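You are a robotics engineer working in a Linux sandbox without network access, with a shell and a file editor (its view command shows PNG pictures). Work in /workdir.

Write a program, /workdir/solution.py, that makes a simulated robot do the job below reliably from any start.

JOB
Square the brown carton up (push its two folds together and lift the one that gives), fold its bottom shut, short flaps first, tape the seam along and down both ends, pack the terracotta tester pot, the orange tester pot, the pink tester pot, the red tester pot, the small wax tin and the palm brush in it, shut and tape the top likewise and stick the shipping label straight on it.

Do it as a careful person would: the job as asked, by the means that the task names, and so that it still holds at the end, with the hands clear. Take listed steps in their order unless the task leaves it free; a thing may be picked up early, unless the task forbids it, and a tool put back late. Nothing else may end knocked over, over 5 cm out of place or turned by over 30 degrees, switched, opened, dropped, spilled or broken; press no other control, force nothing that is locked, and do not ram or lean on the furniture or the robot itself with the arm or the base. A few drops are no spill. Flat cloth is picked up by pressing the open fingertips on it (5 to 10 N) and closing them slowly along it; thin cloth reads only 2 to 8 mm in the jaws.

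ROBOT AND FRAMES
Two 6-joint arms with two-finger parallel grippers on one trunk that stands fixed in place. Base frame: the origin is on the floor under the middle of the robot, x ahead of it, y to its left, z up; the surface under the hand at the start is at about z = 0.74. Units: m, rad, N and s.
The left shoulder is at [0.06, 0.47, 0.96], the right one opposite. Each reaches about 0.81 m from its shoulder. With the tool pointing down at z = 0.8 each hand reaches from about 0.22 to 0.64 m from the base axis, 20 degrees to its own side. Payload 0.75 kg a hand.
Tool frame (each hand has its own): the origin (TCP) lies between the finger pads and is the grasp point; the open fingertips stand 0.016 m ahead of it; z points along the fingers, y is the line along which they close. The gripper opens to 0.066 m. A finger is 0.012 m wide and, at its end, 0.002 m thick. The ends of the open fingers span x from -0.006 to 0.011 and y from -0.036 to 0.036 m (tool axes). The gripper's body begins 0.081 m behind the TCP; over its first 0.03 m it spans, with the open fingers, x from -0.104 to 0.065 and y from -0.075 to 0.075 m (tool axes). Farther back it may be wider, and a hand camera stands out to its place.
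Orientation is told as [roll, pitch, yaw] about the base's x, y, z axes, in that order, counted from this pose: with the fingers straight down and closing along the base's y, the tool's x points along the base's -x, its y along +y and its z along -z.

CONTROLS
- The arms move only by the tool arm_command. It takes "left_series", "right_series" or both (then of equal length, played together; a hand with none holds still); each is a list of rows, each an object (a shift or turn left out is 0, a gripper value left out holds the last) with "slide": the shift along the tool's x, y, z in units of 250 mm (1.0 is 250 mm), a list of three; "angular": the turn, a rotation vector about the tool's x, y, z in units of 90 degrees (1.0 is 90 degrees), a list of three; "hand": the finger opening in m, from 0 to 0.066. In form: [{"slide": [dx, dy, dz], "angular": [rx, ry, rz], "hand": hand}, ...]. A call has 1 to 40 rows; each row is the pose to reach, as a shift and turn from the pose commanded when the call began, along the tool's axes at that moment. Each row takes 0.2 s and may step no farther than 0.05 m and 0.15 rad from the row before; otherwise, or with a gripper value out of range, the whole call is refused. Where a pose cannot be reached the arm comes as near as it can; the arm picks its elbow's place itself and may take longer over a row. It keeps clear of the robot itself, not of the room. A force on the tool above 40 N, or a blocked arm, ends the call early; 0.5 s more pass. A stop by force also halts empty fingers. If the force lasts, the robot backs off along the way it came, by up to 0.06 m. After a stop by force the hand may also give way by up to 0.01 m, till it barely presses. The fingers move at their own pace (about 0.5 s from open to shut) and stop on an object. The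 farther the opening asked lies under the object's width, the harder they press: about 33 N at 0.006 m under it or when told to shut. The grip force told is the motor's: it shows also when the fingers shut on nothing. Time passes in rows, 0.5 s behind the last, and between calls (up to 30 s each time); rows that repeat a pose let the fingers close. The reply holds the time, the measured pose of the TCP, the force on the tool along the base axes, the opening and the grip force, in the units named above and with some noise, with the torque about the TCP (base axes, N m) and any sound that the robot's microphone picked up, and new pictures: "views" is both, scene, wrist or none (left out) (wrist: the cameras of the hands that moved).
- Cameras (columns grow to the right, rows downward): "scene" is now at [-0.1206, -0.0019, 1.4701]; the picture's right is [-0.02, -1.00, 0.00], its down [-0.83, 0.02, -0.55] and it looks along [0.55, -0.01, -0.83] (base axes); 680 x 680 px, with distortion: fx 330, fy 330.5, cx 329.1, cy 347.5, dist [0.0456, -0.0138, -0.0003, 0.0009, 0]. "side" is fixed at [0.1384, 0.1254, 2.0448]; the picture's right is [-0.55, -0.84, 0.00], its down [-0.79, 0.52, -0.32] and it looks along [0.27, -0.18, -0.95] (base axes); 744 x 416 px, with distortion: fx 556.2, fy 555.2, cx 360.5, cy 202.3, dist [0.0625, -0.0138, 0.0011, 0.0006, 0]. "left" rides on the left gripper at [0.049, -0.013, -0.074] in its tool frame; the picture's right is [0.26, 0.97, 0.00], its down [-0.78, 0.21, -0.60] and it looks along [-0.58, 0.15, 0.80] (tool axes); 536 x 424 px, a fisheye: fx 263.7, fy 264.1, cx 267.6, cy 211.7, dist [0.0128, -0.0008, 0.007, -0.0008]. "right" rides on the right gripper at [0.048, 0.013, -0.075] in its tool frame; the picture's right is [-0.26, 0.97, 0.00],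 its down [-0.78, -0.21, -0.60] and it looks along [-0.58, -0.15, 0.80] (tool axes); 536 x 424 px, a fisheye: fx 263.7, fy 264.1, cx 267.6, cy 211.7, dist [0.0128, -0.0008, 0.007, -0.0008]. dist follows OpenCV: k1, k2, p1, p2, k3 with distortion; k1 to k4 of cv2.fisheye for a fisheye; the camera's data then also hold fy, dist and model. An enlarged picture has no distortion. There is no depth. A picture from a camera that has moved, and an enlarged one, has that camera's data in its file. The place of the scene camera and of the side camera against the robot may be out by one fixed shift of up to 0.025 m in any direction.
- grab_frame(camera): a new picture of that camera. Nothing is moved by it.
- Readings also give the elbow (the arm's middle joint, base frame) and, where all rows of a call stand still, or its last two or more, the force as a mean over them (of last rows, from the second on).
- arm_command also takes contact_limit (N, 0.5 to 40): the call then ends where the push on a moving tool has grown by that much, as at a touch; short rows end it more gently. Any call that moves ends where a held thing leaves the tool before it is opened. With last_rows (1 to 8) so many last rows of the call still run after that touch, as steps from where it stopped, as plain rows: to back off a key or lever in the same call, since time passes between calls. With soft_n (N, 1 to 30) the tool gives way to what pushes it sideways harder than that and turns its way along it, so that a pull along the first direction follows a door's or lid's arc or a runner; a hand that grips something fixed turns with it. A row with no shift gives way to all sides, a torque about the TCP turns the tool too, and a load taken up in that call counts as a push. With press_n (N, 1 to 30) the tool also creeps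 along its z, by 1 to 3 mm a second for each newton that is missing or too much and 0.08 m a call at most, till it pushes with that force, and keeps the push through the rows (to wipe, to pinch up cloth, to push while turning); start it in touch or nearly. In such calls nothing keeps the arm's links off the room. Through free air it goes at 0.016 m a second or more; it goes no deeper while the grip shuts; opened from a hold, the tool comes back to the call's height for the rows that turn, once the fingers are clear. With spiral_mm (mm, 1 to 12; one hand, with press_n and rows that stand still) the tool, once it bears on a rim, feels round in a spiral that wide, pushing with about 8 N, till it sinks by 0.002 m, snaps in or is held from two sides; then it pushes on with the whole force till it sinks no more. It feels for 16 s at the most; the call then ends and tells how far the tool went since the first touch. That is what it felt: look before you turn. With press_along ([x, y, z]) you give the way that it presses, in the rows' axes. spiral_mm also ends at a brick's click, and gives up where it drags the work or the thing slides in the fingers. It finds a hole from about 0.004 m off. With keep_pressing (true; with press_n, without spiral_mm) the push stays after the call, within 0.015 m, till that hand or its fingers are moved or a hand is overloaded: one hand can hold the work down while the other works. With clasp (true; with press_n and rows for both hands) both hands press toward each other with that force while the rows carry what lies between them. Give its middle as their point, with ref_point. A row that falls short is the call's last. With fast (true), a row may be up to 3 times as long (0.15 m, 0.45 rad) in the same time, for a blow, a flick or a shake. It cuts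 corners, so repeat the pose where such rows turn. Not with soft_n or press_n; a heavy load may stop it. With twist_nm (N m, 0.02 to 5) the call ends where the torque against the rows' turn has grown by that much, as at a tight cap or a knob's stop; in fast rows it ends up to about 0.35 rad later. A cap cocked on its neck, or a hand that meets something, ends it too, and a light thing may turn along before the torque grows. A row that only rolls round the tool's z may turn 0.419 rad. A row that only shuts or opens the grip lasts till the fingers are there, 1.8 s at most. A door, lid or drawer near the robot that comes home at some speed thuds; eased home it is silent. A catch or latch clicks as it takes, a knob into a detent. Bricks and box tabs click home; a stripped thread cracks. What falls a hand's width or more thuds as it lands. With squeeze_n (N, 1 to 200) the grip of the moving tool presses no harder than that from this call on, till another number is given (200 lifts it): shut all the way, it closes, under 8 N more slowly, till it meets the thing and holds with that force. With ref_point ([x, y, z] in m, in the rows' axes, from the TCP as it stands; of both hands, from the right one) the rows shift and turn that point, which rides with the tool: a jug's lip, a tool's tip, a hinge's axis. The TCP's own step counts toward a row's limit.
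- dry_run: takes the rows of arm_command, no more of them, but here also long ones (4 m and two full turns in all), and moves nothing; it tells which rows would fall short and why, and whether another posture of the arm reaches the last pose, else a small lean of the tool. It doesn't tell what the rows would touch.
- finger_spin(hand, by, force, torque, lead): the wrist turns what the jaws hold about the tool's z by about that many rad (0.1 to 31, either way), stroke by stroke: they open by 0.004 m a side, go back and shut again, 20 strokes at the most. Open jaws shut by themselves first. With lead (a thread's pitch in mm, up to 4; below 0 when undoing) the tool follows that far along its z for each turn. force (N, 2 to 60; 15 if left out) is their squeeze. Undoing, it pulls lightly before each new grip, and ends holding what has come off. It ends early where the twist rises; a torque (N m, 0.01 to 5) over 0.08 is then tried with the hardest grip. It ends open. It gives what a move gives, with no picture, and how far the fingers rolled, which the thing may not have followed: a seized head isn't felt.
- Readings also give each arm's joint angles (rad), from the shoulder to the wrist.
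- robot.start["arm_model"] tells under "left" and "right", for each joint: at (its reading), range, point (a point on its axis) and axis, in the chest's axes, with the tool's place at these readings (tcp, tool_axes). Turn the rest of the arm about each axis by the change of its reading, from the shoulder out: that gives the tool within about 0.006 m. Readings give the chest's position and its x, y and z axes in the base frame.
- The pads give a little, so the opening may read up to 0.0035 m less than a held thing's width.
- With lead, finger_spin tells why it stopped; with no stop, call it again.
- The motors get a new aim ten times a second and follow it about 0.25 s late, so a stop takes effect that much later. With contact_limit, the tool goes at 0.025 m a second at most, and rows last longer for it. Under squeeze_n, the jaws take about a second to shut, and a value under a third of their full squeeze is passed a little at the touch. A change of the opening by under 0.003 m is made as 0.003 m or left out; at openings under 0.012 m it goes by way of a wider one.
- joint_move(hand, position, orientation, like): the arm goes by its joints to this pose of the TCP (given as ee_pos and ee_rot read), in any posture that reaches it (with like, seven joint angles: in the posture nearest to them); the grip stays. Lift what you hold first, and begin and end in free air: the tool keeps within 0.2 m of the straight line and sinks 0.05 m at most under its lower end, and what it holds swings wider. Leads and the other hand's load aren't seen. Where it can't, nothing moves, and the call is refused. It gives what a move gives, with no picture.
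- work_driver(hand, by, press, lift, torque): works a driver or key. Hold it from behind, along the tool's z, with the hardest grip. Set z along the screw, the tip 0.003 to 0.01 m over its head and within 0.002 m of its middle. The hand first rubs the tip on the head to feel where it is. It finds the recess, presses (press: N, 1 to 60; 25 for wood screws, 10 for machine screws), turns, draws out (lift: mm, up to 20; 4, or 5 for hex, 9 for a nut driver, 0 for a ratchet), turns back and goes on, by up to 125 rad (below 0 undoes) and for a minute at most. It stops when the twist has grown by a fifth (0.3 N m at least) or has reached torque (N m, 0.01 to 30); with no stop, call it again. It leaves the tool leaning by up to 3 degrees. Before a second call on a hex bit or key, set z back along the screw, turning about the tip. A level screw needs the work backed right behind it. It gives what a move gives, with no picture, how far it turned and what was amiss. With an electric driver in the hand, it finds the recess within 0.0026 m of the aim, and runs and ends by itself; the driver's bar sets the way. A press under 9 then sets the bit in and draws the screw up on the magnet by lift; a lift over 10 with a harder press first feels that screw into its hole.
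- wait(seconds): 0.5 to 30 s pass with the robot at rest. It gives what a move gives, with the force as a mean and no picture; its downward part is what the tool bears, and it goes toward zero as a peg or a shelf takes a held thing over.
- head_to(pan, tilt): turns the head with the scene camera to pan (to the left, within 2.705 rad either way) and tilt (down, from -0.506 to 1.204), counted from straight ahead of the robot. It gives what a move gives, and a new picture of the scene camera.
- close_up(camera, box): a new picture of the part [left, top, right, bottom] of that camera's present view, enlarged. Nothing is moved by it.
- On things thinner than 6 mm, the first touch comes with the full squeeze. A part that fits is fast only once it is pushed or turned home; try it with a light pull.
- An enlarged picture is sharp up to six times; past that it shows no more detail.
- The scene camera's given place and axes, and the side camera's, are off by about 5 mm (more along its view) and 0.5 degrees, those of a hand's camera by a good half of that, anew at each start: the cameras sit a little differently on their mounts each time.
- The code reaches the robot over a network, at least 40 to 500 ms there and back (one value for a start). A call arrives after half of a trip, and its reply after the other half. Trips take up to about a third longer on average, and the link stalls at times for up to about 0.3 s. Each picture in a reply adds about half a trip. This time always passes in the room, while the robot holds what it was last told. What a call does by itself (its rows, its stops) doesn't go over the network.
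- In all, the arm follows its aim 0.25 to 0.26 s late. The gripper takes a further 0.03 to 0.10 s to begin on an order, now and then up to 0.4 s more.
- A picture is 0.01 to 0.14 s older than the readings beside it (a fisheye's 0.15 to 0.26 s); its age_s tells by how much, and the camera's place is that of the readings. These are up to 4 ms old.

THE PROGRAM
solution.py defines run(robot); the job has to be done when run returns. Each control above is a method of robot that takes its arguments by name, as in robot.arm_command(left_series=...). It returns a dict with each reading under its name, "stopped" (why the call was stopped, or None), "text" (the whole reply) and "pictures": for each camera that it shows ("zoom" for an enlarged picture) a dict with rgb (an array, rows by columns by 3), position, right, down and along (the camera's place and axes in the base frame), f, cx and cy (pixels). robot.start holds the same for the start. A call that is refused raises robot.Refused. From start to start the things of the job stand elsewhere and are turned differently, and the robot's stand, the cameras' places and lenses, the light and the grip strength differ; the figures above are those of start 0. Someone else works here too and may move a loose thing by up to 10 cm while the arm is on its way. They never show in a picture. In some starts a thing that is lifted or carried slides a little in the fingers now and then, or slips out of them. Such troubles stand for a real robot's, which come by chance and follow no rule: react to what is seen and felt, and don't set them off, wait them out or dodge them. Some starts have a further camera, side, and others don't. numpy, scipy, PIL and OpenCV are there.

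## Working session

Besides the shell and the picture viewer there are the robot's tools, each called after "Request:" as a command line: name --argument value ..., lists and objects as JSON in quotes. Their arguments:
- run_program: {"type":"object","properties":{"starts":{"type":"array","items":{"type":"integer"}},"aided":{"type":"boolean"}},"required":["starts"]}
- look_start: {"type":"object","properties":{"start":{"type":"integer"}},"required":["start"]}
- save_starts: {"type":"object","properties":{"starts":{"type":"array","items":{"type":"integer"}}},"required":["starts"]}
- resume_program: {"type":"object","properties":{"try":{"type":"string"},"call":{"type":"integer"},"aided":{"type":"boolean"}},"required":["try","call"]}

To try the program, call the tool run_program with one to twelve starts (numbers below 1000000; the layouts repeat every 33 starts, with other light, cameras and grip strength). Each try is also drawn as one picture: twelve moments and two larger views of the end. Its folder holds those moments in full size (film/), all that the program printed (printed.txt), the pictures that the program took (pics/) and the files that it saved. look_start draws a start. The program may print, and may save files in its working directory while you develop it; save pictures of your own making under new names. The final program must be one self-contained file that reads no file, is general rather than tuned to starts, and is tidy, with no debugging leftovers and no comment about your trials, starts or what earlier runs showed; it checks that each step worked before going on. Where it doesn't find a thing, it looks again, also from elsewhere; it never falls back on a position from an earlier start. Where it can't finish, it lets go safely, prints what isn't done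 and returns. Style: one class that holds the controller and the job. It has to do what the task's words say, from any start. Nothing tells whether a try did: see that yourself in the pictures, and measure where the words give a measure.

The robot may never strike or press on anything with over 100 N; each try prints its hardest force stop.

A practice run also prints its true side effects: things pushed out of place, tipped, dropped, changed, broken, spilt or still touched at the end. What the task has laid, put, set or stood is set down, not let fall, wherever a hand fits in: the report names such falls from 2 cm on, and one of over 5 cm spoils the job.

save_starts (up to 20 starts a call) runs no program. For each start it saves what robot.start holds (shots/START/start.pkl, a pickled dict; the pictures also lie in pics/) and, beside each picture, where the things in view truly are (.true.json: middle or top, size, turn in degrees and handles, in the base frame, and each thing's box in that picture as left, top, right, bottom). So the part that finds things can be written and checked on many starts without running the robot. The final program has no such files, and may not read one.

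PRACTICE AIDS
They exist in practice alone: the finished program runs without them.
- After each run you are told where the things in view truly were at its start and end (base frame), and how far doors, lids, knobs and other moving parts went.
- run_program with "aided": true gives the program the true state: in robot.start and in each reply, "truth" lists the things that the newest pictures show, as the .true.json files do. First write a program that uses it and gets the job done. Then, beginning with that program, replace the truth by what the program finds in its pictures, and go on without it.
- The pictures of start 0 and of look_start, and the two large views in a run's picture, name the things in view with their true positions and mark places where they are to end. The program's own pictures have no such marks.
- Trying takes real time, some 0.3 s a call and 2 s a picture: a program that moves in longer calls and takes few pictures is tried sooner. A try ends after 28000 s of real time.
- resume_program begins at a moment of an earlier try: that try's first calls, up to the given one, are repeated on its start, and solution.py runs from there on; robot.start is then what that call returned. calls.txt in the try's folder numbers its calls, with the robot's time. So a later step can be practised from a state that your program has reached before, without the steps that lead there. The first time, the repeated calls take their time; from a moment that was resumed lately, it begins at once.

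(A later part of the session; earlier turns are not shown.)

```bash
cd /workdir && cat src/10_geom.py src/30_ctrl.py
```

```text
"""Makes up a flat carton, tapes it, packs it and labels it with two arms."""
import collections
import contextlib
import itertools

import cv2
import numpy as np
from scipy.optimize import least_squares
from scipy.spatial.transform import Rotation

X, Y, Z = np.eye(3)
HANDS = ("left", "right")
CAMERAS = HANDS + ("scene",)
TOOL_DOWN = np.diag([-1.0, 1.0, -1.0])
Row = collections.namedtuple("Row", "sent aim opening push way joints")
Errors = collections.namedtuple("Errors", "seat joints base")
Thing = collections.namedtuple("Thing", "width height grip rings")

# The arm: shoulder places, link lengths, joint ranges and joint stiffness (N m / rad).
SHOULDER = {"left": np.array([0.06, 0.47, 0.96]), "right": np.array([0.06, -0.47, 0.96])}
UPPER_ARM = np.array([0.0595, 0.0, 0.3])
FOREARM, WRIST_TO_TCP = 0.3, 0.1998
JOINT_RANGE = np.array([[-3.054, 3.054], [-1.815, 1.221], [0.2, 3.106],
                        [-3.054, 3.054], [-1.832, 2.199], [-3.054, 3.054]])
JOINT_STIFFNESS = np.array([60.0, 265.0, 227.0, 10.4, 37.0, 10.4])
TIP = np.array([0.0045, 0.0, 0.016])
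OPEN = 0.066
JOINT_SIGN = {"left": np.array([-1, 1, 1, -1, 1, -1]), "right": np.ones(6)}
FINGER_END = np.array([[0.0149, 0.043, -0.009], [0.009, 0.035, 0.016], [0.009, 0.0328, 0.016],
                       [-0.0002, 0.0328, 0.016], [-0.0051, 0.033, -0.009]])
HAND_PARTS = [((-0.022, 0.022), (-0.075, 0.075), (-0.106, -0.081)), ((-0.113, -0.06), (-0.021, 0.021), (-0.145, -0.1)),
              ((0.034, 0.065), (-0.027, 0.027), (-0.098, -0.068)), ((-0.03, 0.03), (-0.03, 0.03), (-0.23, -0.106))]
HAND_STRUTS = [((-0.07, -0.02), (-0.015, 0.015), (-0.17, -0.12)), ((-0.025, 0.025), (-0.055, 0.055), (-0.15, -0.1))]
HAND_CAMERA = np.array([0.049, 0.0, -0.074])
PARKED = {"left": (np.array([0.3, 0.42, 1.0]), TOOL_DOWN), "right": (np.array([0.28, -0.52, 1.0]), TOOL_DOWN)}
HEAD_PAN, HEAD_TILT = -0.2, 0.9

# The table and the carton.
TABLE = 0.74
LENGTH, WIDTH, HEIGHT, FLAP, CARD, SLOT = 0.22, 0.16, 0.102, 0.08, 0.0034, 0.0074
FLAT_TOP, SHORT_HINGE, LONG_HINGE = 0.0122, 0.1117, 0.0817
CLASP, SHOVE = 6, 0.11

# Where the box is worked on, and where it is laid on its side to be turned over: x, y and the heading of its length.
WORK, ON_SIDE = np.array([[0.395, -0.19, -59.0], [0.46, -0.14, -73.0]])

# Colours, as ranges of lightness, warmth and greenness against the bare table.
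COLOURS = {"card": ((0.2, 1.9), (0.105, 0.6), (-0.04, 0.04)), "tape": ((0.2, 1.9), (0.28, 0.7), (-0.04, 0.04)),
           "red": ((0.2, 1.9), (0.28, 0.9), (-0.4, -0.11)), "paint": ((0.2, 1.9), (0.18, 0.9), (-0.4, -0.035)),
           "black": ((0, 0.53), (-0.2, 0.2), (-0.1, 0.1)), "paper": ((1.45, 9), (-0.08, 0.1), (-0.04, 0.04)),
           "lid": ((0.35, 1.3), (0.06, 0.17), (-0.005, 0.04)), "wood": ((0.4, 1.9), (0.09, 0.3), (0.007, 0.04)),
           "dark": ((0, 0.68), (-0.2, 0.06), (-0.04, 0.04)), "table": ((0.5, 1.5), (-0.06, 0.07), (-0.025, 0.025))}
PAINTS = {"terracotta pot": (0.38, -0.08), "orange pot": (0.49, -0.06), "pink pot": (0.27, -0.25), "red pot": (0.45, -0.21)}

# The things to pack: width, height, width and level of the grip, and the rings (radius, from, to, colour) that they are made of.
POT = Thing(0.045, 0.052, (0.045, 0.043), [(0.021, 0, 0.006, "paint"), (0.021, 0.006, 0.035, "any"), (0.021, 0.035, 0.04, "paint"),
                                           (0.0225, 0.04, 0.052, "black"), (0.0162, 0.052, 0.052, "paint")])
THINGS = {**dict.fromkeys(PAINTS, POT),
          "wax tin": Thing(0.054, 0.028, (0.054, 0.02), [(0.027, 0, 0.028, "any"), (0.0235, 0.028, 0.028, "lid")]),
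          "palm brush": Thing(0.04, 0.062, (0.03, 0.036), [(0.02, 0.004, 0.02, "wood"), (0.0145, 0.027, 0.036, "any"),
                                                           (0.0165, 0.04, 0.06, "wood")])}
LABEL, LABEL_LEVEL, LABEL_ACROSS = np.array([0.114, 0.076]), 0.815, -0.037
FEEDER = ((-0.03, 0.085), (-0.058, 0.058), (-0.075, -0.001))

# The things' places in the box: along, across, and the way that the hand leans.
PLACES = [(0, 0.04, 90), (-0.003, -0.04, -103), (0.06, 0.037, 48), (0.06, -0.037, -48), (-0.06, 0.037, 132), (-0.06, -0.037, -132)]
PACKING_TILT, PAD, FLOOR = 30, np.array([0.0045, 0.0, 0.008]), 0.0075

# The tape gun, in its own axes: from the middle of its roller, x toward its nose, z up as it lies.
GUN_LEVEL, ROLLER = 0.768, 0.012
GUN_ROLL, GUN_GRIP = np.array([[-0.106, 0.06, 0.0], [-0.181, 0.0345, -0.017]])
GUN_HELD = np.array([34.0, 0.003, -0.0035, -0.004])
TAPE_DOWN, ON_END, ON_TOP = 0.05, LENGTH / 2 + CARD + ROLLER, CARD / 2 + ROLLER


def vec(*values):
    return np.array(values, float)


def unit(v):
    return np.asarray(v, float) / np.linalg.norm(v)


def sin(degrees):
    return np.sin(np.radians(degrees))


def cos(degrees):
    return np.cos(np.radians(degrees))


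def turn(axis, degrees):
    return Rotation.from_rotvec(unit(axis) * np.radians(degrees)).as_matrix()


def rotvec(R):
    return Rotation.from_matrix(R).as_rotvec()


def between(start, end, t):
    """The pose that lies a share t of the way from one pose to another."""
    return start[0] + t * (end[0] - start[0]), start[1] @ Rotation.from_rotvec(t * rotvec(start[1].T @ end[1])).as_matrix()


def steps_between(start, end, length, angle):
    return max(np.linalg.norm(end[0] - start[0]) / length, np.linalg.norm(rotvec(start[1].T @ end[1])) / angle)


def heading(degrees):
    return vec(np.cos(np.radians(degrees)), np.sin(np.radians(degrees)), 0.0)


def bearing(v):
    return np.degrees(np.arctan2(v[1], v[0]))


def wrap(degrees, period=360.0):
    return (degrees + period / 2) % period - period / 2


def frame(z, y):
    """Tool axes with the fingers along z that close as nearly as possible along y."""
    z = unit(z)
    y = unit(np.asarray(y, float) - z * (z @ y))
    return np.stack([np.cross(y, z), y, z], axis=1)


def slant(toward, degrees):
    """The direction that leans from straight down toward a level direction."""
    return np.sin(np.radians(degrees)) * unit(toward) - np.cos(np.radians(degrees)) * Z


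def leaning(toward, tilt, roll=0.0):
    """Tool axes that lean by tilt toward a bearing; unrolled, the hand's camera is on the lower side."""
    return frame(slant(heading(toward), tilt), heading(toward + 90)) @ turn(Z, roll)


def tipped(point, R, opening=None, push=None):
    """A waypoint that puts the middle between the fingertips at a point."""
    return point - R @ TIP, R, opening, push


def reaching(hand, point, tilt, opening=None, push=None, roll=0.0):
    """A waypoint for the fingertips with the hand leaning in its arm's plane, so that the forearm need not roll."""
    return tipped(point, leaning(bearing(point - SHOULDER[hand]), tilt, roll), opening, push)


def looking(point, toward, tilt, distance):
    """A waypoint from which the hand's camera sees a point past the fingertips, along a slanting line."""
    R = leaning(toward, tilt - 15)
    return point - distance * slant(heading(toward), tilt) - R @ HAND_CAMERA, R


def hand_points(p, R, opening):
    """Points on the outside of a hand."""
    points = [point for part in HAND_PARTS for point in itertools.product(*(np.linspace(*span, 4) for span in part))]
    points += [(x, side * (opening / 2 + 0.003 + 0.022 * t), 0.016 - 0.071 * t)
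               for t in np.linspace(0, 1, 8) for x in (-0.028 * t, 0.0045, 0.009 + 0.019 * t) for side in (-1, 1)]
    return p + np.array(points) @ R.T


def level_of(place, z):
    return vec(place[0], place[1], z)


def block(middle, top, radius=0.0, half=(0.0, 0.0), axis=X):
    """Something that stands on the table: a rectangle that is widened by a radius."""
    return np.asarray(middle[:2], float), np.array([axis[:2], np.cross(Z, axis)[:2]]), np.array(half), radius, top


def outline(ground):
    """Points on the table round a block's rectangle."""
    middle, axes, half = ground[:3]
    own = [pair for t in np.linspace(-1, 1, 17) for side in (-1, 1) for pair in ((t, side), (side, t))]
    return np.c_[middle + own * half @ axes, np.full(len(own), TABLE)]


def clearance(points, blocks):
    """The least distance of points from blocks."""
    least = 1.0
    for middle, axes, half, radius, top in blocks:
        beyond = np.abs((points[:, :2] - middle) @ axes.T) - half
        aside = np.linalg.norm(np.maximum(beyond, 0), axis=1) + np.minimum(beyond.max(axis=1), 0) - radius
        above = points[:, 2] - top
        least = min(least, np.where((aside > 0) & (above > 0), np.hypot(aside, above), np.maximum(aside, above)).min())
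    return least


def fold_holds(place, level=0.009):
    """Waypoints on the flat carton's middle line: for the left fingertips, the right hand's outer one, and that at the rising fold."""
    along = heading(place[2])
    fold = level_of(place, TABLE) - (LENGTH + WIDTH) / 2 * along

    def left(d, z, tilt=20, push=None):
        return tipped(fold + d * along + z * Z, leaning(place[2], tilt), 0.04, push)

    def right(d, z, push=None, tilt=25):
        return tipped(fold + d * along + z * Z + 0.015 * slant(-along, 90 + tilt), leaning(place[2] + 180, tilt, 90), 0.03, push)

    def corner(angle, inward, down=0.0, slid=0.0, **more):
        return right(slid + LENGTH - inward + WIDTH * cos(angle), WIDTH * sin(angle) + level - 0.0056 - down, **more)

    return left, right, corner


def wall_hold(roll, centre, axis, angle=0.0, out=0.0, opening=None, lean=0.0):
    """A waypoint for pinching the upper wall of the lying carton from its near end, with the carton turned up by an angle."""
    R = turn(axis, angle)
    inward, top = R @ np.cross(Z, axis), R @ Z
    spot = centre + top * (WIDTH + CARD) / 2 - inward * (HEIGHT / 2 - 0.01 + out) + axis * out * np.tan(np.radians(lean))
    return tipped(spot, frame(inward * cos(lean) - axis * sin(lean), roll * top), opening)


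PLATFORM = block((-0.13, 0), 0.85, 0, (0.31, 0.8))
WORK_GROUND = [block(WORK, 1.0, 0.02, (0.115, 0.1), heading(WORK[2])), block(ON_SIDE, 1.0, 0.01, (0.115, 0.09), heading(ON_SIDE[2]))]


def about_y(a):
    return np.array([[np.cos(a), 0, np.sin(a)], [0, 1, 0], [-np.sin(a), 0, np.cos(a)]])


def about_z(a):
    return np.array([[np.cos(a), -np.sin(a), 0], [np.sin(a), np.cos(a), 0], [0, 0, 1]])


def arm_chain(hand, q):
    """Pose of the TCP, and a point on and the direction of each joint's axis."""
    upper = about_z(q[0]) @ about_y(q[1])
    fore = upper @ about_y(q[2])
    rolled = fore @ about_z(q[3])
    R = rolled @ about_y(q[4]) @ about_z(q[5])
    elbow = SHOULDER[hand] + upper @ UPPER_ARM
    wrist = elbow + FOREARM * fore[:, 2]
    points = np.array([SHOULDER[hand], SHOULDER[hand], elbow, wrist, wrist, wrist])
    axes = np.array([Z, upper[:, 1], upper[:, 1], fore[:, 2], rolled[:, 1], R[:, 2]])
    return wrist + WRIST_TO_TCP * R[:, 2], R, points, axes


def postures(hand, p, R):
    """The joint angles (elbow up, wrist bent either way) for a pose of the TCP; none beyond the reach."""
    w = p - WRIST_TO_TCP * R[:, 2] - SHOULDER[hand]
    upper, lean = np.linalg.norm(UPPER_ARM), np.arctan2(UPPER_ARM[0], UPPER_ARM[2])
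    cosine = (w @ w - upper ** 2 - FOREARM ** 2) / (2 * upper * FOREARM)
    if abs(cosine) > 1:
        return []
    bend = np.arccos(cosine)
    waist = np.arctan2(w[1], w[0])
    rise = np.arctan2(np.hypot(w[0], w[1]), w[2]) - np.arctan2(FOREARM * np.sin(bend), upper + FOREARM * cosine)
    M = (about_z(waist) @ about_y(rise + bend)).T @ R
    return [vec(waist, rise - lean, bend + lean, np.arctan2(way * M[1, 2], way * M[0, 2]),
                way * np.arccos(np.clip(M[2, 2], -1, 1)), np.arctan2(way * M[2, 1], -way * M[2, 0])) for way in (1, -1)]


def arm_joints(hand, p, R, near):
    """The joint angles for a pose that follow on from others without a jump; None beyond the reach."""
    found = [near + wrap(q - near, 2 * np.pi) for q in postures(hand, p, R)]
    return min(found, key=lambda q: np.abs(q - near).sum(), default=None)


def eased_joints(hand, p, R, near):
    """Like arm_joints, but with the wrist nearly straight the tool's axes give a little, so that the forearm rolls slowly."""
    q = arm_joints(hand, p, R, near)
    if q is None or abs(q[3] - near[3]) < 0.05 + 0.5 * abs(q[4]):
        return q
    roll = near[3] + (0.05 + 0.5 * abs(q[4])) * np.sign(q[3] - near[3])

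    def miss(others):
        place, axes = arm_chain(hand, np.insert(others, 3, roll))[:2]
        return np.r_[place - p, 0.02 * rotvec(axes.T @ R)]

    return np.insert(least_squares(miss, np.delete(near, 3)).x, 3, roll)


def joint_margin(q):
    """How far (rad) the joints stay from their ends, and the wrist from the arm's own base; negative beyond them."""
    if q is None:
        return -1.0
    wrist = about_y(q[1]) @ (UPPER_ARM + FOREARM * about_y(q[2])[:, 2])
    return min(np.min(q - JOINT_RANGE[:, 0]), np.min(JOINT_RANGE[:, 1] - q), q[2] - 0.3, 4 * (np.linalg.norm(wrist) - 0.135))


def path_margin(hand, q, path):
    """The least margin of the joints, and of the elbow and the wrist from being straight, along waypoints."""
    least = 1.0
    for start, end in zip(path[:1] + path, path):
        for t in np.linspace(0, 1, int(steps_between(start, end, 0.04, 0.2)) + 2)[1:]:
            q = arm_joints(hand, *between(start, end, t), q)
            if q is None:
                return -1.0
            least = min(least, joint_margin(q), q[2] - 0.52, 0.05 + abs(q[4]) / 2)
    return least


def joint_lag(hand, q, way, force, contact):
    """How far the soft joints rest from their command: sag, a load on the tool, and friction against their way."""
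    p, R, points, axes = arm_chain(hand, q)

    def lever(point, pull=-Z):
        return np.einsum("ij,ij->i", np.cross(point - points, pull), axes)

    tool, wrist, elbow = lever(p), lever(points[3]), lever(points[2])
    g1, g2 = tool[1] + (wrist[1] + elbow[1]) / 2, tool[2] + wrist[2] / 2
    sag = vec(0, 22 * g1 + 0.7, 21 * g2, 85 * tool[3], 15 * tool[4] + 0.7, 0) / 1000
    friction = vec(5, 10.7 * abs(g1) + 3.1, 7 * abs(g2) + 4.7, 2.3, 3.3, 4.7) / 1000
    extra = lever(p + R @ contact, force) / JOINT_STIFFNESS
    return sag + extra - way * friction

class CartonJob:
    """The controller of the two arms and the steps of the job."""

    def __init__(self, robot):
        self.robot = robot
        self.now = robot.start
        self.errors = dict.fromkeys(CAMERAS, Errors(np.zeros(6), np.zeros(6), np.zeros(3)))
        self.aim = {hand: self.pose(hand) for hand in HANDS}
        self.sent = dict(self.aim)
        self.q = {hand: self.joints(hand) for hand in HANDS}
        self.way = {hand: np.zeros(6) for hand in HANDS}
        self.push = {hand: np.zeros(3) for hand in HANDS}
        self.trim = {hand: np.zeros(3) for hand in HANDS}
        self.contact = dict.fromkeys(HANDS, TIP)
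        self.heard, self.tables, self.lens = [], {}, None
        self.things, self.packed, self.box, self.carried = {}, [], [], None
        self.flat = self.gun = self.label = self.in_hand = self.rim = self.axis = None

    # ------------------------------------------------------------------ moving

    def call(self, name, **arguments):
        reply = getattr(self.robot, name)(**arguments)
        if "left_ee_pos" in reply:
            self.now = reply
        for line in reply["text"].splitlines():
            self.heard += line[7:].split(", ") if line.startswith("heard: ") else []
        return reply

    def take_hold(self):
        """Commands each hand to where it is, so that the commanded pose is known."""
        for hand in HANDS:
            self.start_afresh(hand)
            self.set_joints(hand)

    def start_afresh(self, hand):
        self.aim[hand], self.sent[hand] = self.pose(hand), self.read_pose(hand)
        self.q[hand] = self.joints(hand) + self.errors[hand].joints
        self.way[hand], self.push[hand], self.trim[hand] = np.zeros(6), np.zeros(3), np.zeros(3)

    def joints(self, hand):
        return np.delete(self.now[hand + "_joint angles"], 2) * JOINT_SIGN[hand]

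    def read_pose(self, hand):
        angles = self.now[hand + "_ee_rot"]
        return vec(*self.now[hand + "_ee_pos"]), Rotation.from_euler("xyz", angles).as_matrix() @ TOOL_DOWN

    def pose(self, hand):
        """Where the TCP truly is."""
        return corrected(hand, self.joints(hand), self.errors[hand], *self.read_pose(hand))

    def pose_at(self, hand, q):
        p, R = arm_chain(hand, q)[:2]
        return p + self.errors[hand].base, R

    def postures(self, hand, p, R):
        return postures(hand, p - self.errors[hand].base, R)

    def opening(self, hand):
        return self.now[hand + "_opening"]

    def held_back(self, hand):
        """How far the tool's working point rests from where it was sent."""
        (p, R), (aim_p, aim_R) = self.pose(hand), self.aim[hand]
        return p - aim_p + (R - aim_R) @ self.contact[hand]

    def rows_for(self, paths, speed, spin):
        """Cuts the hands' waypoints (place, axes, opening, push; None keeps) into rows that are played together."""
        rows = {hand: [] for hand in paths}
        at = {hand: (*self.aim[hand], None, self.push[hand]) for hand in paths}
        for points in zip(*paths.values()):
            legs, count = {}, 1
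            for hand, point in zip(paths, points):
                p, R, opening, push = (*point, None, None)[:4]
                p = at[hand][0] if p is None else np.asarray(p, float)
                R = at[hand][1] if R is None else R
                push = at[hand][3] if push is None else push + np.zeros(3)
                legs[hand] = (p - at[hand][0], rotvec(at[hand][1].T @ R), opening, push - at[hand][3])
                count = max(count, np.linalg.norm(legs[hand][0]) / min(0.2 * speed, 0.034),
                            np.linalg.norm(legs[hand][1]) / min(0.2 * spin, 0.105), np.linalg.norm(legs[hand][3]) / 2)
            count = int(np.ceil(count - 1e-6))
            for hand, (shift, twist, opening, more) in legs.items():
                p, R, _, push = at[hand]
                rows[hand] += [(p + t * shift, R @ Rotation.from_rotvec(t * twist).as_matrix(), opening, push + t * more)
                               for t in np.linspace(0, 1, count + 1)[1:]]
                at[hand] = rows[hand][-1]
        return rows

    def led_rows(self, hand, rows):
        """The rows, each with the pose to command so that the lagging joints arrive there, the joints' way and their angles."""
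        q, way, led = self.q[hand], self.way[hand], []
        for p, R, opening, push, *given in rows:
            nxt = given[0] if given else eased_joints(hand, p + self.trim[hand] - self.errors[hand].base, R, q)
            if joint_margin(nxt) < min(0.01, joint_margin(q)):
                raise RuntimeError(f"the {hand} hand can't reach {np.round(p, 3)}")
            way, q = np.clip(way + (nxt - q) / 0.002, -1, 1), nxt
            ask = q - self.errors[hand].joints - joint_lag(hand, q, way, -push, self.contact[hand])
            led.append(Row(arm_chain(hand, ask)[:2], (p, R), opening, push, way, q))
        return led

    def short_rows(self, led):
        """Splits the rows that step farther than the robot allows."""
        short = {hand: [] for hand in led}
        for rows in zip(*led.values()):
            froms = [short[hand][-1].sent if short[hand] else self.sent[hand] for hand in led]
            count = int(max(steps_between(start, row.sent, 0.048, 0.145) for start, row in zip(froms, rows))) + 1
            for hand, start, row in zip(led, froms, rows):
                short[hand] += [row._replace(sent=between(start, row.sent, t)) for t in np.linspace(0, 1, count + 1)[1:]]
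        return short

    def play(self, rows, **options):
        """Sends the rows; raises where the robot stops short."""
        led = self.short_rows({hand: self.led_rows(hand, rows[hand]) for hand in rows})
        while any(led.values()):
            count = min([40] + [k for hand in led for k, row in enumerate(led[hand][:40])
                                if np.linalg.norm(rotvec(self.sent[hand][1].T @ row.sent[1])) > 2.8])
            series = {}
            for hand in led:
                p, R = self.sent[hand]
                series[hand + "_series"] = [
                    {"slide": (R.T @ (row.sent[0] - p) / 0.25).tolist(), "angular": (rotvec(R.T @ row.sent[1]) / (np.pi / 2)).tolist(),
                     **({} if row.opening is None else {"hand": float(row.opening)})} for row in led[hand][:count]]
            reply = self.call("arm_command", **series, **options)
            for hand in led:
                self.sent[hand], self.aim[hand], _, self.push[hand], self.way[hand], self.q[hand] = led[hand][:count][-1]
                del led[hand][:count]
            short = [hand for hand in led if f"{hand} hand out of reach" in reply["text"]
                     and steps_between(self.pose(hand), self.aim[hand], 0.015, 0.08) > 1]
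            if reply["stopped"] or short:
                for hand in short or HANDS:
                    self.start_afresh(hand)
                raise RuntimeError(reply["stopped"] or f"the {short[0]} hand fell short")

    def follow(self, paths, speed=0.15, spin=0.5, rest=0, **options):
        rows = self.rows_for(paths, speed, spin)
        self.play({hand: series + series[-1:] * rest for hand, series in rows.items()}, **options)

    def make_up(self, hand):
        """From now on commands a hand farther by as much as it rests short."""
        self.trim[hand] = np.clip(self.trim[hand] - np.clip(self.held_back(hand), -0.01, 0.01), -0.02, 0.02)
        self.follow({hand: [(None, None)]}, rest=1)

    def ease(self, hand):
        self.trim[hand] = np.zeros(3)

    def move(self, hand, p=None, R=None, opening=None, push=None, **options):
        self.follow({hand: [(p, R, opening, push)]}, **options)

    def shift(self, hand, by, **options):
        self.move(hand, self.aim[hand][0] + by, **options)

    def grip(self, hand, opening, **options):
        self.move(hand, opening=opening, rest=2, **options)

    def posture_for(self, hand, path):
        """The joint angles at a path's first waypoint from which the arm follows it best, and how well."""
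        rated = [(min(path_margin(hand, q, path), 0.3) - 0.01 * np.abs(q - self.q[hand]).sum(), q)
                 for q in self.postures(hand, *path[0][:2])]
        return max(rated, key=lambda entry: entry[0], default=(-1.0, None))

    def best_of(self, hand, paths):
        return max(paths, key=lambda path: self.posture_for(hand, path)[0])

    def swing(self, paths, opening=None, speed=0.2, arch=0.0):
        """Takes hands through free air to the first waypoints of their paths, evenly in their joints."""
        for hand, path in paths.items():
            start, end = self.q[hand], self.posture_for(hand, path)[1]
            if joint_margin(end) < 0.01:
                raise RuntimeError(f"the {hand} hand can't reach {np.round(path[0][0], 3)}")
            steps = []
            for t in np.linspace(0, 1, int(np.abs(end - start).max() / 0.08) + 2)[1:]:
                q = start + t * (end - start)
                p, R = self.pose_at(hand, q)
                sunk = self.aim[hand][0][2] + t * (path[0][0][2] - self.aim[hand][0][2]) + arch * sin(180 * t) - p[2]
                for raised in self.postures(hand, p + max(sunk, 0) * Z, R)[:1]:
                    q[:3] = raised[:3] if joint_margin(np.r_[raised[:3], q[3:]]) > 0.01 else q[:3]
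                steps.append(q)
            self.lead_joints(hand, steps, opening, speed)
            self.set_joints(hand)

    def lead_joints(self, hand, steps, opening=None, speed=0.2, spin=0.6):
        """Leads an arm through joint angles; the forearm doesn't roll while the wrist passes its straight posture."""
        self.ease(hand)
        steps = np.array([self.q[hand], *steps])
        bend = steps[:, 4] - self.errors[hand].joints[4]
        if bend[0] * bend[-1] < 0:
            straight = np.abs(bend) < 0.2
            straight[[0, -1]] = False
            roll = np.interp(0, *(column[np.argsort(bend)] for column in (bend, steps[:, 3])))
            steps[straight, 5] += steps[straight, 3] - roll
            steps[straight, 3] = roll
        rows = []
        for start, end in zip(steps, steps[1:]):
            count = max(steps_between(arm_chain(hand, start), arm_chain(hand, end), min(0.2 * speed, 0.034), min(0.2 * spin, 0.105)),
                        np.abs(end - start).max() / 0.2)
            rows += [(*self.pose_at(hand, q), opening, self.push[hand], q) for q in np.linspace(start, end, int(count) + 2)[1:]]
        self.play({hand: rows})

    def set_joints(self, hand):
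        """Ends the drift that rows gather, by a joint move to the pose that is commanded already."""
        p, R = self.sent[hand]
        try:
            self.call("joint_move", hand=hand, position=p.tolist(),
                      like=np.insert((self.q[hand] - self.errors[hand].joints) * JOINT_SIGN[hand], 2, 0).tolist(),
                      orientation=Rotation.from_matrix(R @ TOOL_DOWN).as_euler("xyz").tolist())
        except self.robot.Refused:
            self.q[hand] = min(self.postures(hand, *self.aim[hand]), key=lambda q: np.abs(q - self.joints(hand)).sum(), default=self.q[hand])

    def approach(self, paths, opening=None, **options):
        """Swings to the paths' first waypoints and follows the others."""
        self.swing(paths, opening)
        self.follow({hand: path[1:] for hand, path in paths.items()}, **options)
```

```bash
cd /workdir && cat src/70_job.py src/65_pack.py src/45_carry.py; cat exp/e64.py
```

```text
    # ------------------------------------------------------------------ the job

    def let_go(self, hand):
        """Sets down what a hand holds and takes it clear."""
        if hand == "right" and self.in_hand and self.opening(hand) > 0.01:
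            self.raise_gun()
            self.put_gun_back()
            return self.park(hand)
        if self.carried and self.carried[0] == hand and self.opening(hand) > 0.02:
            self.put(*self.carried, max(self.aim[hand][0][2] - TABLE - THINGS[self.carried[1]].grip[1], 0.03))
        self.carried, self.contact[hand] = None, TIP
        self.in_hand = None if hand == "right" else self.in_hand
        self.ease(hand)
        p, R = self.aim[hand]
        clear = p - 0.06 * max(0.7 + R[2, 2], 0) * R[:, 2]
        for goal in (clear + 0.01 * Z, level_of(clear, max(p[2], 0.96))):
            with contextlib.suppress(RuntimeError):
                self.move(hand, goal, opening=min(self.opening(hand) + 0.008, OPEN), push=0, speed=0.08, squeeze_n=200)
        self.park(hand)

    def attempt(self, step, *arguments, hands=HANDS, tries=3):
        """Runs a step; after a trouble the hands let go and it begins anew."""
        for left in range(tries)[::-1]:
            try:
                return step(*arguments)
            except RuntimeError as trouble:
                if not left:
                    raise
                print(f"{trouble}; trying again")
                for hand in hands:
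                    self.let_go(hand)

    def look_round(self):
        self.survey()
        self.find_gun()
        self.find_label()

    def square_up(self, pokes):
        self.rim, self.box = None, []
        self.make_room()
        self.open_carton(next(pokes))
        if abs(self.find_box([0] * 4, 0, lying=True)[0]) > 15:
            raise RuntimeError("the carton didn't stay square")

    def set_upright(self, lower):
        """Stands the lying carton in the work place, on its lower flaps or on its shut bottom."""
        self.stand_up(self.rim, self.axis, level_of(WORK, TABLE + HEIGHT / 2 + (FLAP if lower == 0 else 0.002)), heading(WORK[2]))
        self.park()
        self.rim, self.axis = level_of(WORK, TABLE), heading(WORK[2])
        self.find_box([0] * 4, lower)

    def shut(self, lower):
        self.fold_short_flaps()
        self.fold_long_flaps()
        self.hold_seam()
        self.park("right")
        self.find_box([90] * 4, lower)

    def begin_taping(self):
        self.take_gun()
        self.start_strip()

    def tape(self, lower):
        """Lays a strip over the held seam, and another one where that isn't whole."""
        for again in range(3):
            if again:
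                self.swing({"left": [reaching("left", self.on_box(-0.2, 0, 0.08), 70)], "right": [self.over_seam(-0.01, 0.09)]}, OPEN)
                self.press_seam()
                self.hold_seam()
                self.park("right")
                self.find_box([90] * 4, lower)
            self.attempt(self.begin_taping, hands=["right"], tries=4)
            try:
                self.finish_strip()
            except RuntimeError as trouble:
                print(trouble)
                self.let_go("left")
            self.let_go("right")
            if self.strip_whole():
                return
        raise RuntimeError("the tape doesn't lie as it should")

    def turn_over(self):
        self.lay_down(level_of(ON_SIDE, TABLE + WIDTH / 2 + CARD), heading(ON_SIDE[2]))
        self.park()
        self.rim, self.axis = level_of(ON_SIDE, TABLE), heading(ON_SIDE[2])
        self.find_box([0] * 4, lying=True)
        self.set_upright(None)

    def pack_things(self):
        self.find_things()
        for name in THINGS:
            if name not in self.packed:
                self.pack(name)
        self.park()

    def steps(self):
        return {"finding the carton, the tape gun and the label": [self.take_hold, lambda: self.attempt(self.look_round)],
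                "squaring the carton up": [lambda: self.attempt(self.square_up, itertools.cycle((0.009, 0.0075, 0.0105)), tries=6)],
                "folding the bottom shut": [lambda: self.set_upright(0), lambda: self.shut(0)],
                "taping the bottom": [lambda: self.tape(0)],
                "packing": [self.turn_over, lambda: self.attempt(self.pack_things, tries=8)],
                "shutting the top": [lambda: self.shut(None)],
                "taping the top": [lambda: self.tape(None)],
                "labelling": [lambda: self.attempt(self.stick_label), self.check_label]}

    def work(self):
        steps = self.steps()
        try:
            for name in list(steps):
                for part in steps[name]:
                    part()
                del steps[name]
            print("The carton is packed, taped and labelled.")
        except (RuntimeError, self.robot.Refused) as trouble:
            print(f"Stopped, as {trouble}. Not done: {'; '.join(steps)}.")
            for hand in HANDS:
                with contextlib.suppress(RuntimeError, self.robot.Refused):
                    self.let_go(hand)

    # ------------------------------------------------------------------ packing

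    def pack(self, name):
        """Sets a thing down in its place in the box; one that the right hand can't take is brought nearer first."""
        rise = HEIGHT + FLAP + 0.02
        if self.grasp("right", name, self.things[name], PACKING_TILT, rise) is None:
            self.park("right")
            spots = sorted(self.free_spots(name, []), key=lambda spot: np.linalg.norm(spot - self.on_box(-0.22, 0.05, 0)))
            self.shift_thing(name, (spot for spot in spots if self.grasp("right", name, spot, PACKING_TILT, rise) is not None))
        self.pick("right", name, self.grasp("right", name, self.things[name], PACKING_TILT, rise), rise)
        along, across, toward = PLACES[list(THINGS).index(name)]
        floor = TABLE + max(FLOOR, 0.038 - THINGS[name].grip[1])
        self.put("right", name, level_of(self.on_box(along, across, 0), floor), leaning(bearing(self.axis) + toward, PACKING_TILT), rise)
        self.packed.append(name)
        del self.things[name]

    # ------------------------------------------------------------------ labelling

    def label_paths(self, aside, roll):
        """The left hand's waypoints for peeling the label off and for laying it, when it is pinched at an angle."""
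        def peeling(along, up):
            point = level_of(self.label, LABEL_LEVEL + up) + (along - LABEL[0] / 2) * heading(self.label[2])
            return tipped(point, leaning(self.label[2] + aside, 78, roll))

        def laying(along, up, tilt, back=0.0):
            toward = bearing(self.axis) + aside
            return tipped(self.on_box(along, LABEL_ACROSS, up) - back * heading(toward), leaning(toward, tilt, roll))

        pinch = peeling(0.016, 0)
        near = [(pinch[0] - back * heading(self.label[2] + aside) + up * Z, pinch[1]) for back, up in ((0.06, 0.1), (0.04, 0.002))]
        return (near + [pinch] + [peeling(*step) for step in ((0.016, 0.015), (0.022, 0.04), (0.022, 0.07), (-0.02, 0.11))],
                [laying(-0.035, 0.09, 78), laying(-0.033, 0.045, 78), laying(-0.04, 0.025, 76), laying(-0.042, 0.008, 72),
                 laying(-0.042, 0.012, 72), laying(-0.042, 0.014, 72, 0.032), laying(-0.042, 0.05, 72, 0.09)])

    def stick_label(self):
        """The left hand peels the label off by its free end and lays it; the right hand presses it on."""
        def rating(choice):
            peel, lay = self.label_paths(*choice)
            room = min(clearance(hand_points(*waypoint[:2], 0.024), self.fixtures(0)[1:]) for waypoint in peel)
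            return min(self.posture_for("left", peel)[0], self.posture_for("left", lay)[0], 10 * room, 0.15) - abs(choice[0]) / 2000

        def right(along, across, up, push=None):
            return tipped(self.on_box(along, LABEL_ACROSS + across, up), leaning(bearing(self.axis) + 180, 8, 180), 0.02, push)

        self.find_label()
        peel, lay = self.label_paths(*max(itertools.product(range(-60, 31, 10), (90, -90)), key=rating))
        self.swing({"left": peel}, 0.024)
        self.follow({"left": peel[1:2]})
        self.make_up("left")
        self.follow({"left": peel[2:3]}, speed=0.04)
        self.make_up("left")
        self.grip("left", 0.0)
        self.follow({"left": peel[3:]}, speed=0.04)
        self.swing({"left": lay})
        self.make_up("left")
        self.follow({"left": lay[1:4]}, speed=0.04)
        self.approach({"right": [right(0.02, 0, 0.06), right(0.02, 0, 0.012)]}, 0.02)
        self.follow({"right": [right(0.02, 0, 0.003, -6 * Z)]}, speed=0.03)
        self.move("left", *lay[4][:2], 0.01, rest=2)
        self.follow({"left": lay[5:]}, speed=0.04)
        self.park("left")
        for along in (0.042, 0, -0.042):
            self.follow({"right": [(self.aim["right"][0] + 0.012 * Z, None, None, 0)]
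                         + [right(along, across, *step) for across in (-0.018, 0.018) for step in ((0.015, 0), (0.003, -6 * Z), (0.003,), (0.015, 0))]},
                        speed=0.04)
        self.park("right")

    def check_label(self):
        middle = self.on_box(0, LABEL_ACROSS, 0.002)
        top = top_view(self.look_close(middle, 0.3), middle, 0.26, 0.001, self.arms())
        place, quality = fit([top], lambda x: label_parts(level_of(x, middle[2]), x[2]), vec(*middle[:2], bearing(self.axis)), (0.02, 0.02, 10))
        self.quality = (quality, place[2] - bearing(self.axis), level_of(place - middle, 0) @ turn(Z, bearing(self.axis)))
        if quality < 0.7 or abs(place[2] - bearing(self.axis)) > 6:
            raise RuntimeError("the label doesn't lie straight on the box")

    # ------------------------------------------------------------------ moving the things

    def fixtures(self, flaps=FLAP):
        """The label's feeder, the tape gun as it lies and the box with its flaps up, as blocks."""
        (roller, G), ahead = gun_pose(self.gun), heading(self.label[2])
        found = [block(self.label + 0.014 * ahead, LABEL_LEVEL, 0, (0.072, 0.06), ahead), block(roller + G @ GUN_ROLL, 0.797, 0.054),
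                 block(roller + G @ vec(-0.23, 0.0345, 0), 0.785, 0, (0.065, 0.011), G[:, 0]),
                 block(roller + G @ vec(-0.03, 0.015, 0), 0.795, 0.02, (0.03, 0), G @ heading(-27))]
        return found + ([] if self.rim is None else [block(self.rim, self.rim[2] + flaps, CARD, (LENGTH / 2, WIDTH / 2), self.axis)])

    def standing(self, name):
        return block(self.things[name], TABLE + THINGS[name].height, THINGS[name].width / 2)

    @staticmethod
    def holding(name, foot, R, up=0.0, opening=None):
        """A waypoint that has the pads at the grip of a thing which stands on a point."""
        return foot + (THINGS[name].grip[1] + up) * Z - R @ PAD, R, opening

    @staticmethod
    def gape(name):
        return min(OPEN, THINGS[name].width + 0.015)

    def grasp(self, hand, name, foot, tilt, rise):
        """The best axes of the tool, at a tilt, with which a hand can come down on a thing and lift it; None if there are none."""
        rated, others = [], self.fixtures() + [self.standing(other) for other in self.things if other != name]
        for aside in range(-180, 180, 6):
            R = leaning(bearing(foot - SHOULDER[hand]) + aside, tilt)
            path = [self.holding(name, foot, R, up) for up in (rise, 0)]
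            reach = min((path_margin(hand, q, path) for q in postures(hand, *path[0][:2])[:1]), default=-1.0)
            points = hand_points(*path[1][:2], self.gape(name))
            room = clearance(points, others + [PLATFORM]) if reach > 0.03 else 0.0
            if room > 0.003:
                rated.append((min(room, 0.02) / 0.02 + min(reach, 0.2) / 0.4 - abs(aside) / 400, R))
        return max(rated, key=lambda entry: entry[0], default=(0, None))[1]

    def pick(self, hand, name, R, rise):
        """Takes a thing by its grip, once the hand's camera has seen it there."""
        thing = THINGS[name]
        self.approach({hand: [self.holding(name, self.things[name], R, up) for up in (max(rise, 0.09), 0.06)]}, self.gape(name))
        self.make_up(hand)
        foot = level_of(self.confirm(hand, name, lambda x: thing_parts(name, x), self.things[name][:2], TABLE + thing.height / 2, 0.2), TABLE)
        self.follow({hand: [self.holding(name, foot, R, 0.035)]}, speed=0.08)
        self.make_up(hand)
        self.follow({hand: [self.holding(name, foot, R)]}, speed=0.06)
        self.grip(hand, 0.0, squeeze_n=22)
        if abs(self.opening(hand) - thing.grip[0]) > 0.008:
            raise RuntimeError(f"the fingers missed the {name}")
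        self.carried = (hand, name, foot, R)
        self.ease(hand)
        self.follow({hand: [self.holding(name, foot, R, 0.02)]}, speed=0.05)
        self.follow({hand: [self.holding(name, foot, R, rise)]}, speed=0.12)

    def put(self, hand, name, foot, R, rise):
        self.swing({hand: [self.holding(name, foot, R, up) for up in (rise, 0)]}, speed=0.15)
        self.make_up(hand)
        self.follow({hand: [self.holding(name, foot, R, 0.03)]}, speed=0.08)
        self.make_up(hand)
        self.follow({hand: [self.holding(name, foot, R, 0.002)]}, speed=0.04)
        if self.opening(hand) < 0.02:
            raise RuntimeError(f"the {name} was lost")
        self.grip(hand, THINGS[name].width + 0.009, squeeze_n=200)
        self.carried = None
        self.follow({hand: [self.holding(name, foot, R, rise)]}, speed=0.1)
        self.ease(hand)

    def free_spots(self, name, zones):
        """Places on the bare table, clear of zones, where a thing can stand."""
        others = self.fixtures() + [self.standing(other) for other in self.things if other != name]
        leftmost = max([self.label[1] + 0.03] + [place[1] for place in self.things.values()])
        for top in self.table_views(TABLE):
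            bare = cv2.blur(top["seen"]["table"], (33, 33))[::10, ::10] > 0.9
            for spot in top["grid"][::10, ::10][bare]:
                if 0.285 < spot[0] < 0.62 and spot[1] < leftmost and clearance(spot[None], zones) > 0 and clearance(spot[None], others) > 0.05:
                    yield spot

    def shift_thing(self, name, spots):
        """Sets a thing on the first of the spots that a hand can take it to."""
        ways = [(hand, tilt, self.grasp(hand, name, self.things[name], tilt, 0.09)) for hand in HANDS for tilt in (15, 30, 38, 46)]
        for spot, (hand, tilt, taking) in itertools.product(spots, ways):
            putting = None if taking is None else self.grasp(hand, name, spot, tilt, 0.09)
            if putting is not None:
                self.pick(hand, name, taking, 0.09)
                self.put(hand, name, spot, putting, 0.09)
                self.things[name] = spot
                return self.park(hand)
        raise RuntimeError(f"no hand can move the {name} aside")
def script(b):
    b.rolling=True; b.watch=(b.on_box(.0,0,.04),.7); b.heard.clear(); b.hold_gun(GUN_HELD)
    b.start_strip(); b.finish_strip(); b.rolling=False; b.watch=None
    b.let_go('right'); log(b.strip_whole())
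```

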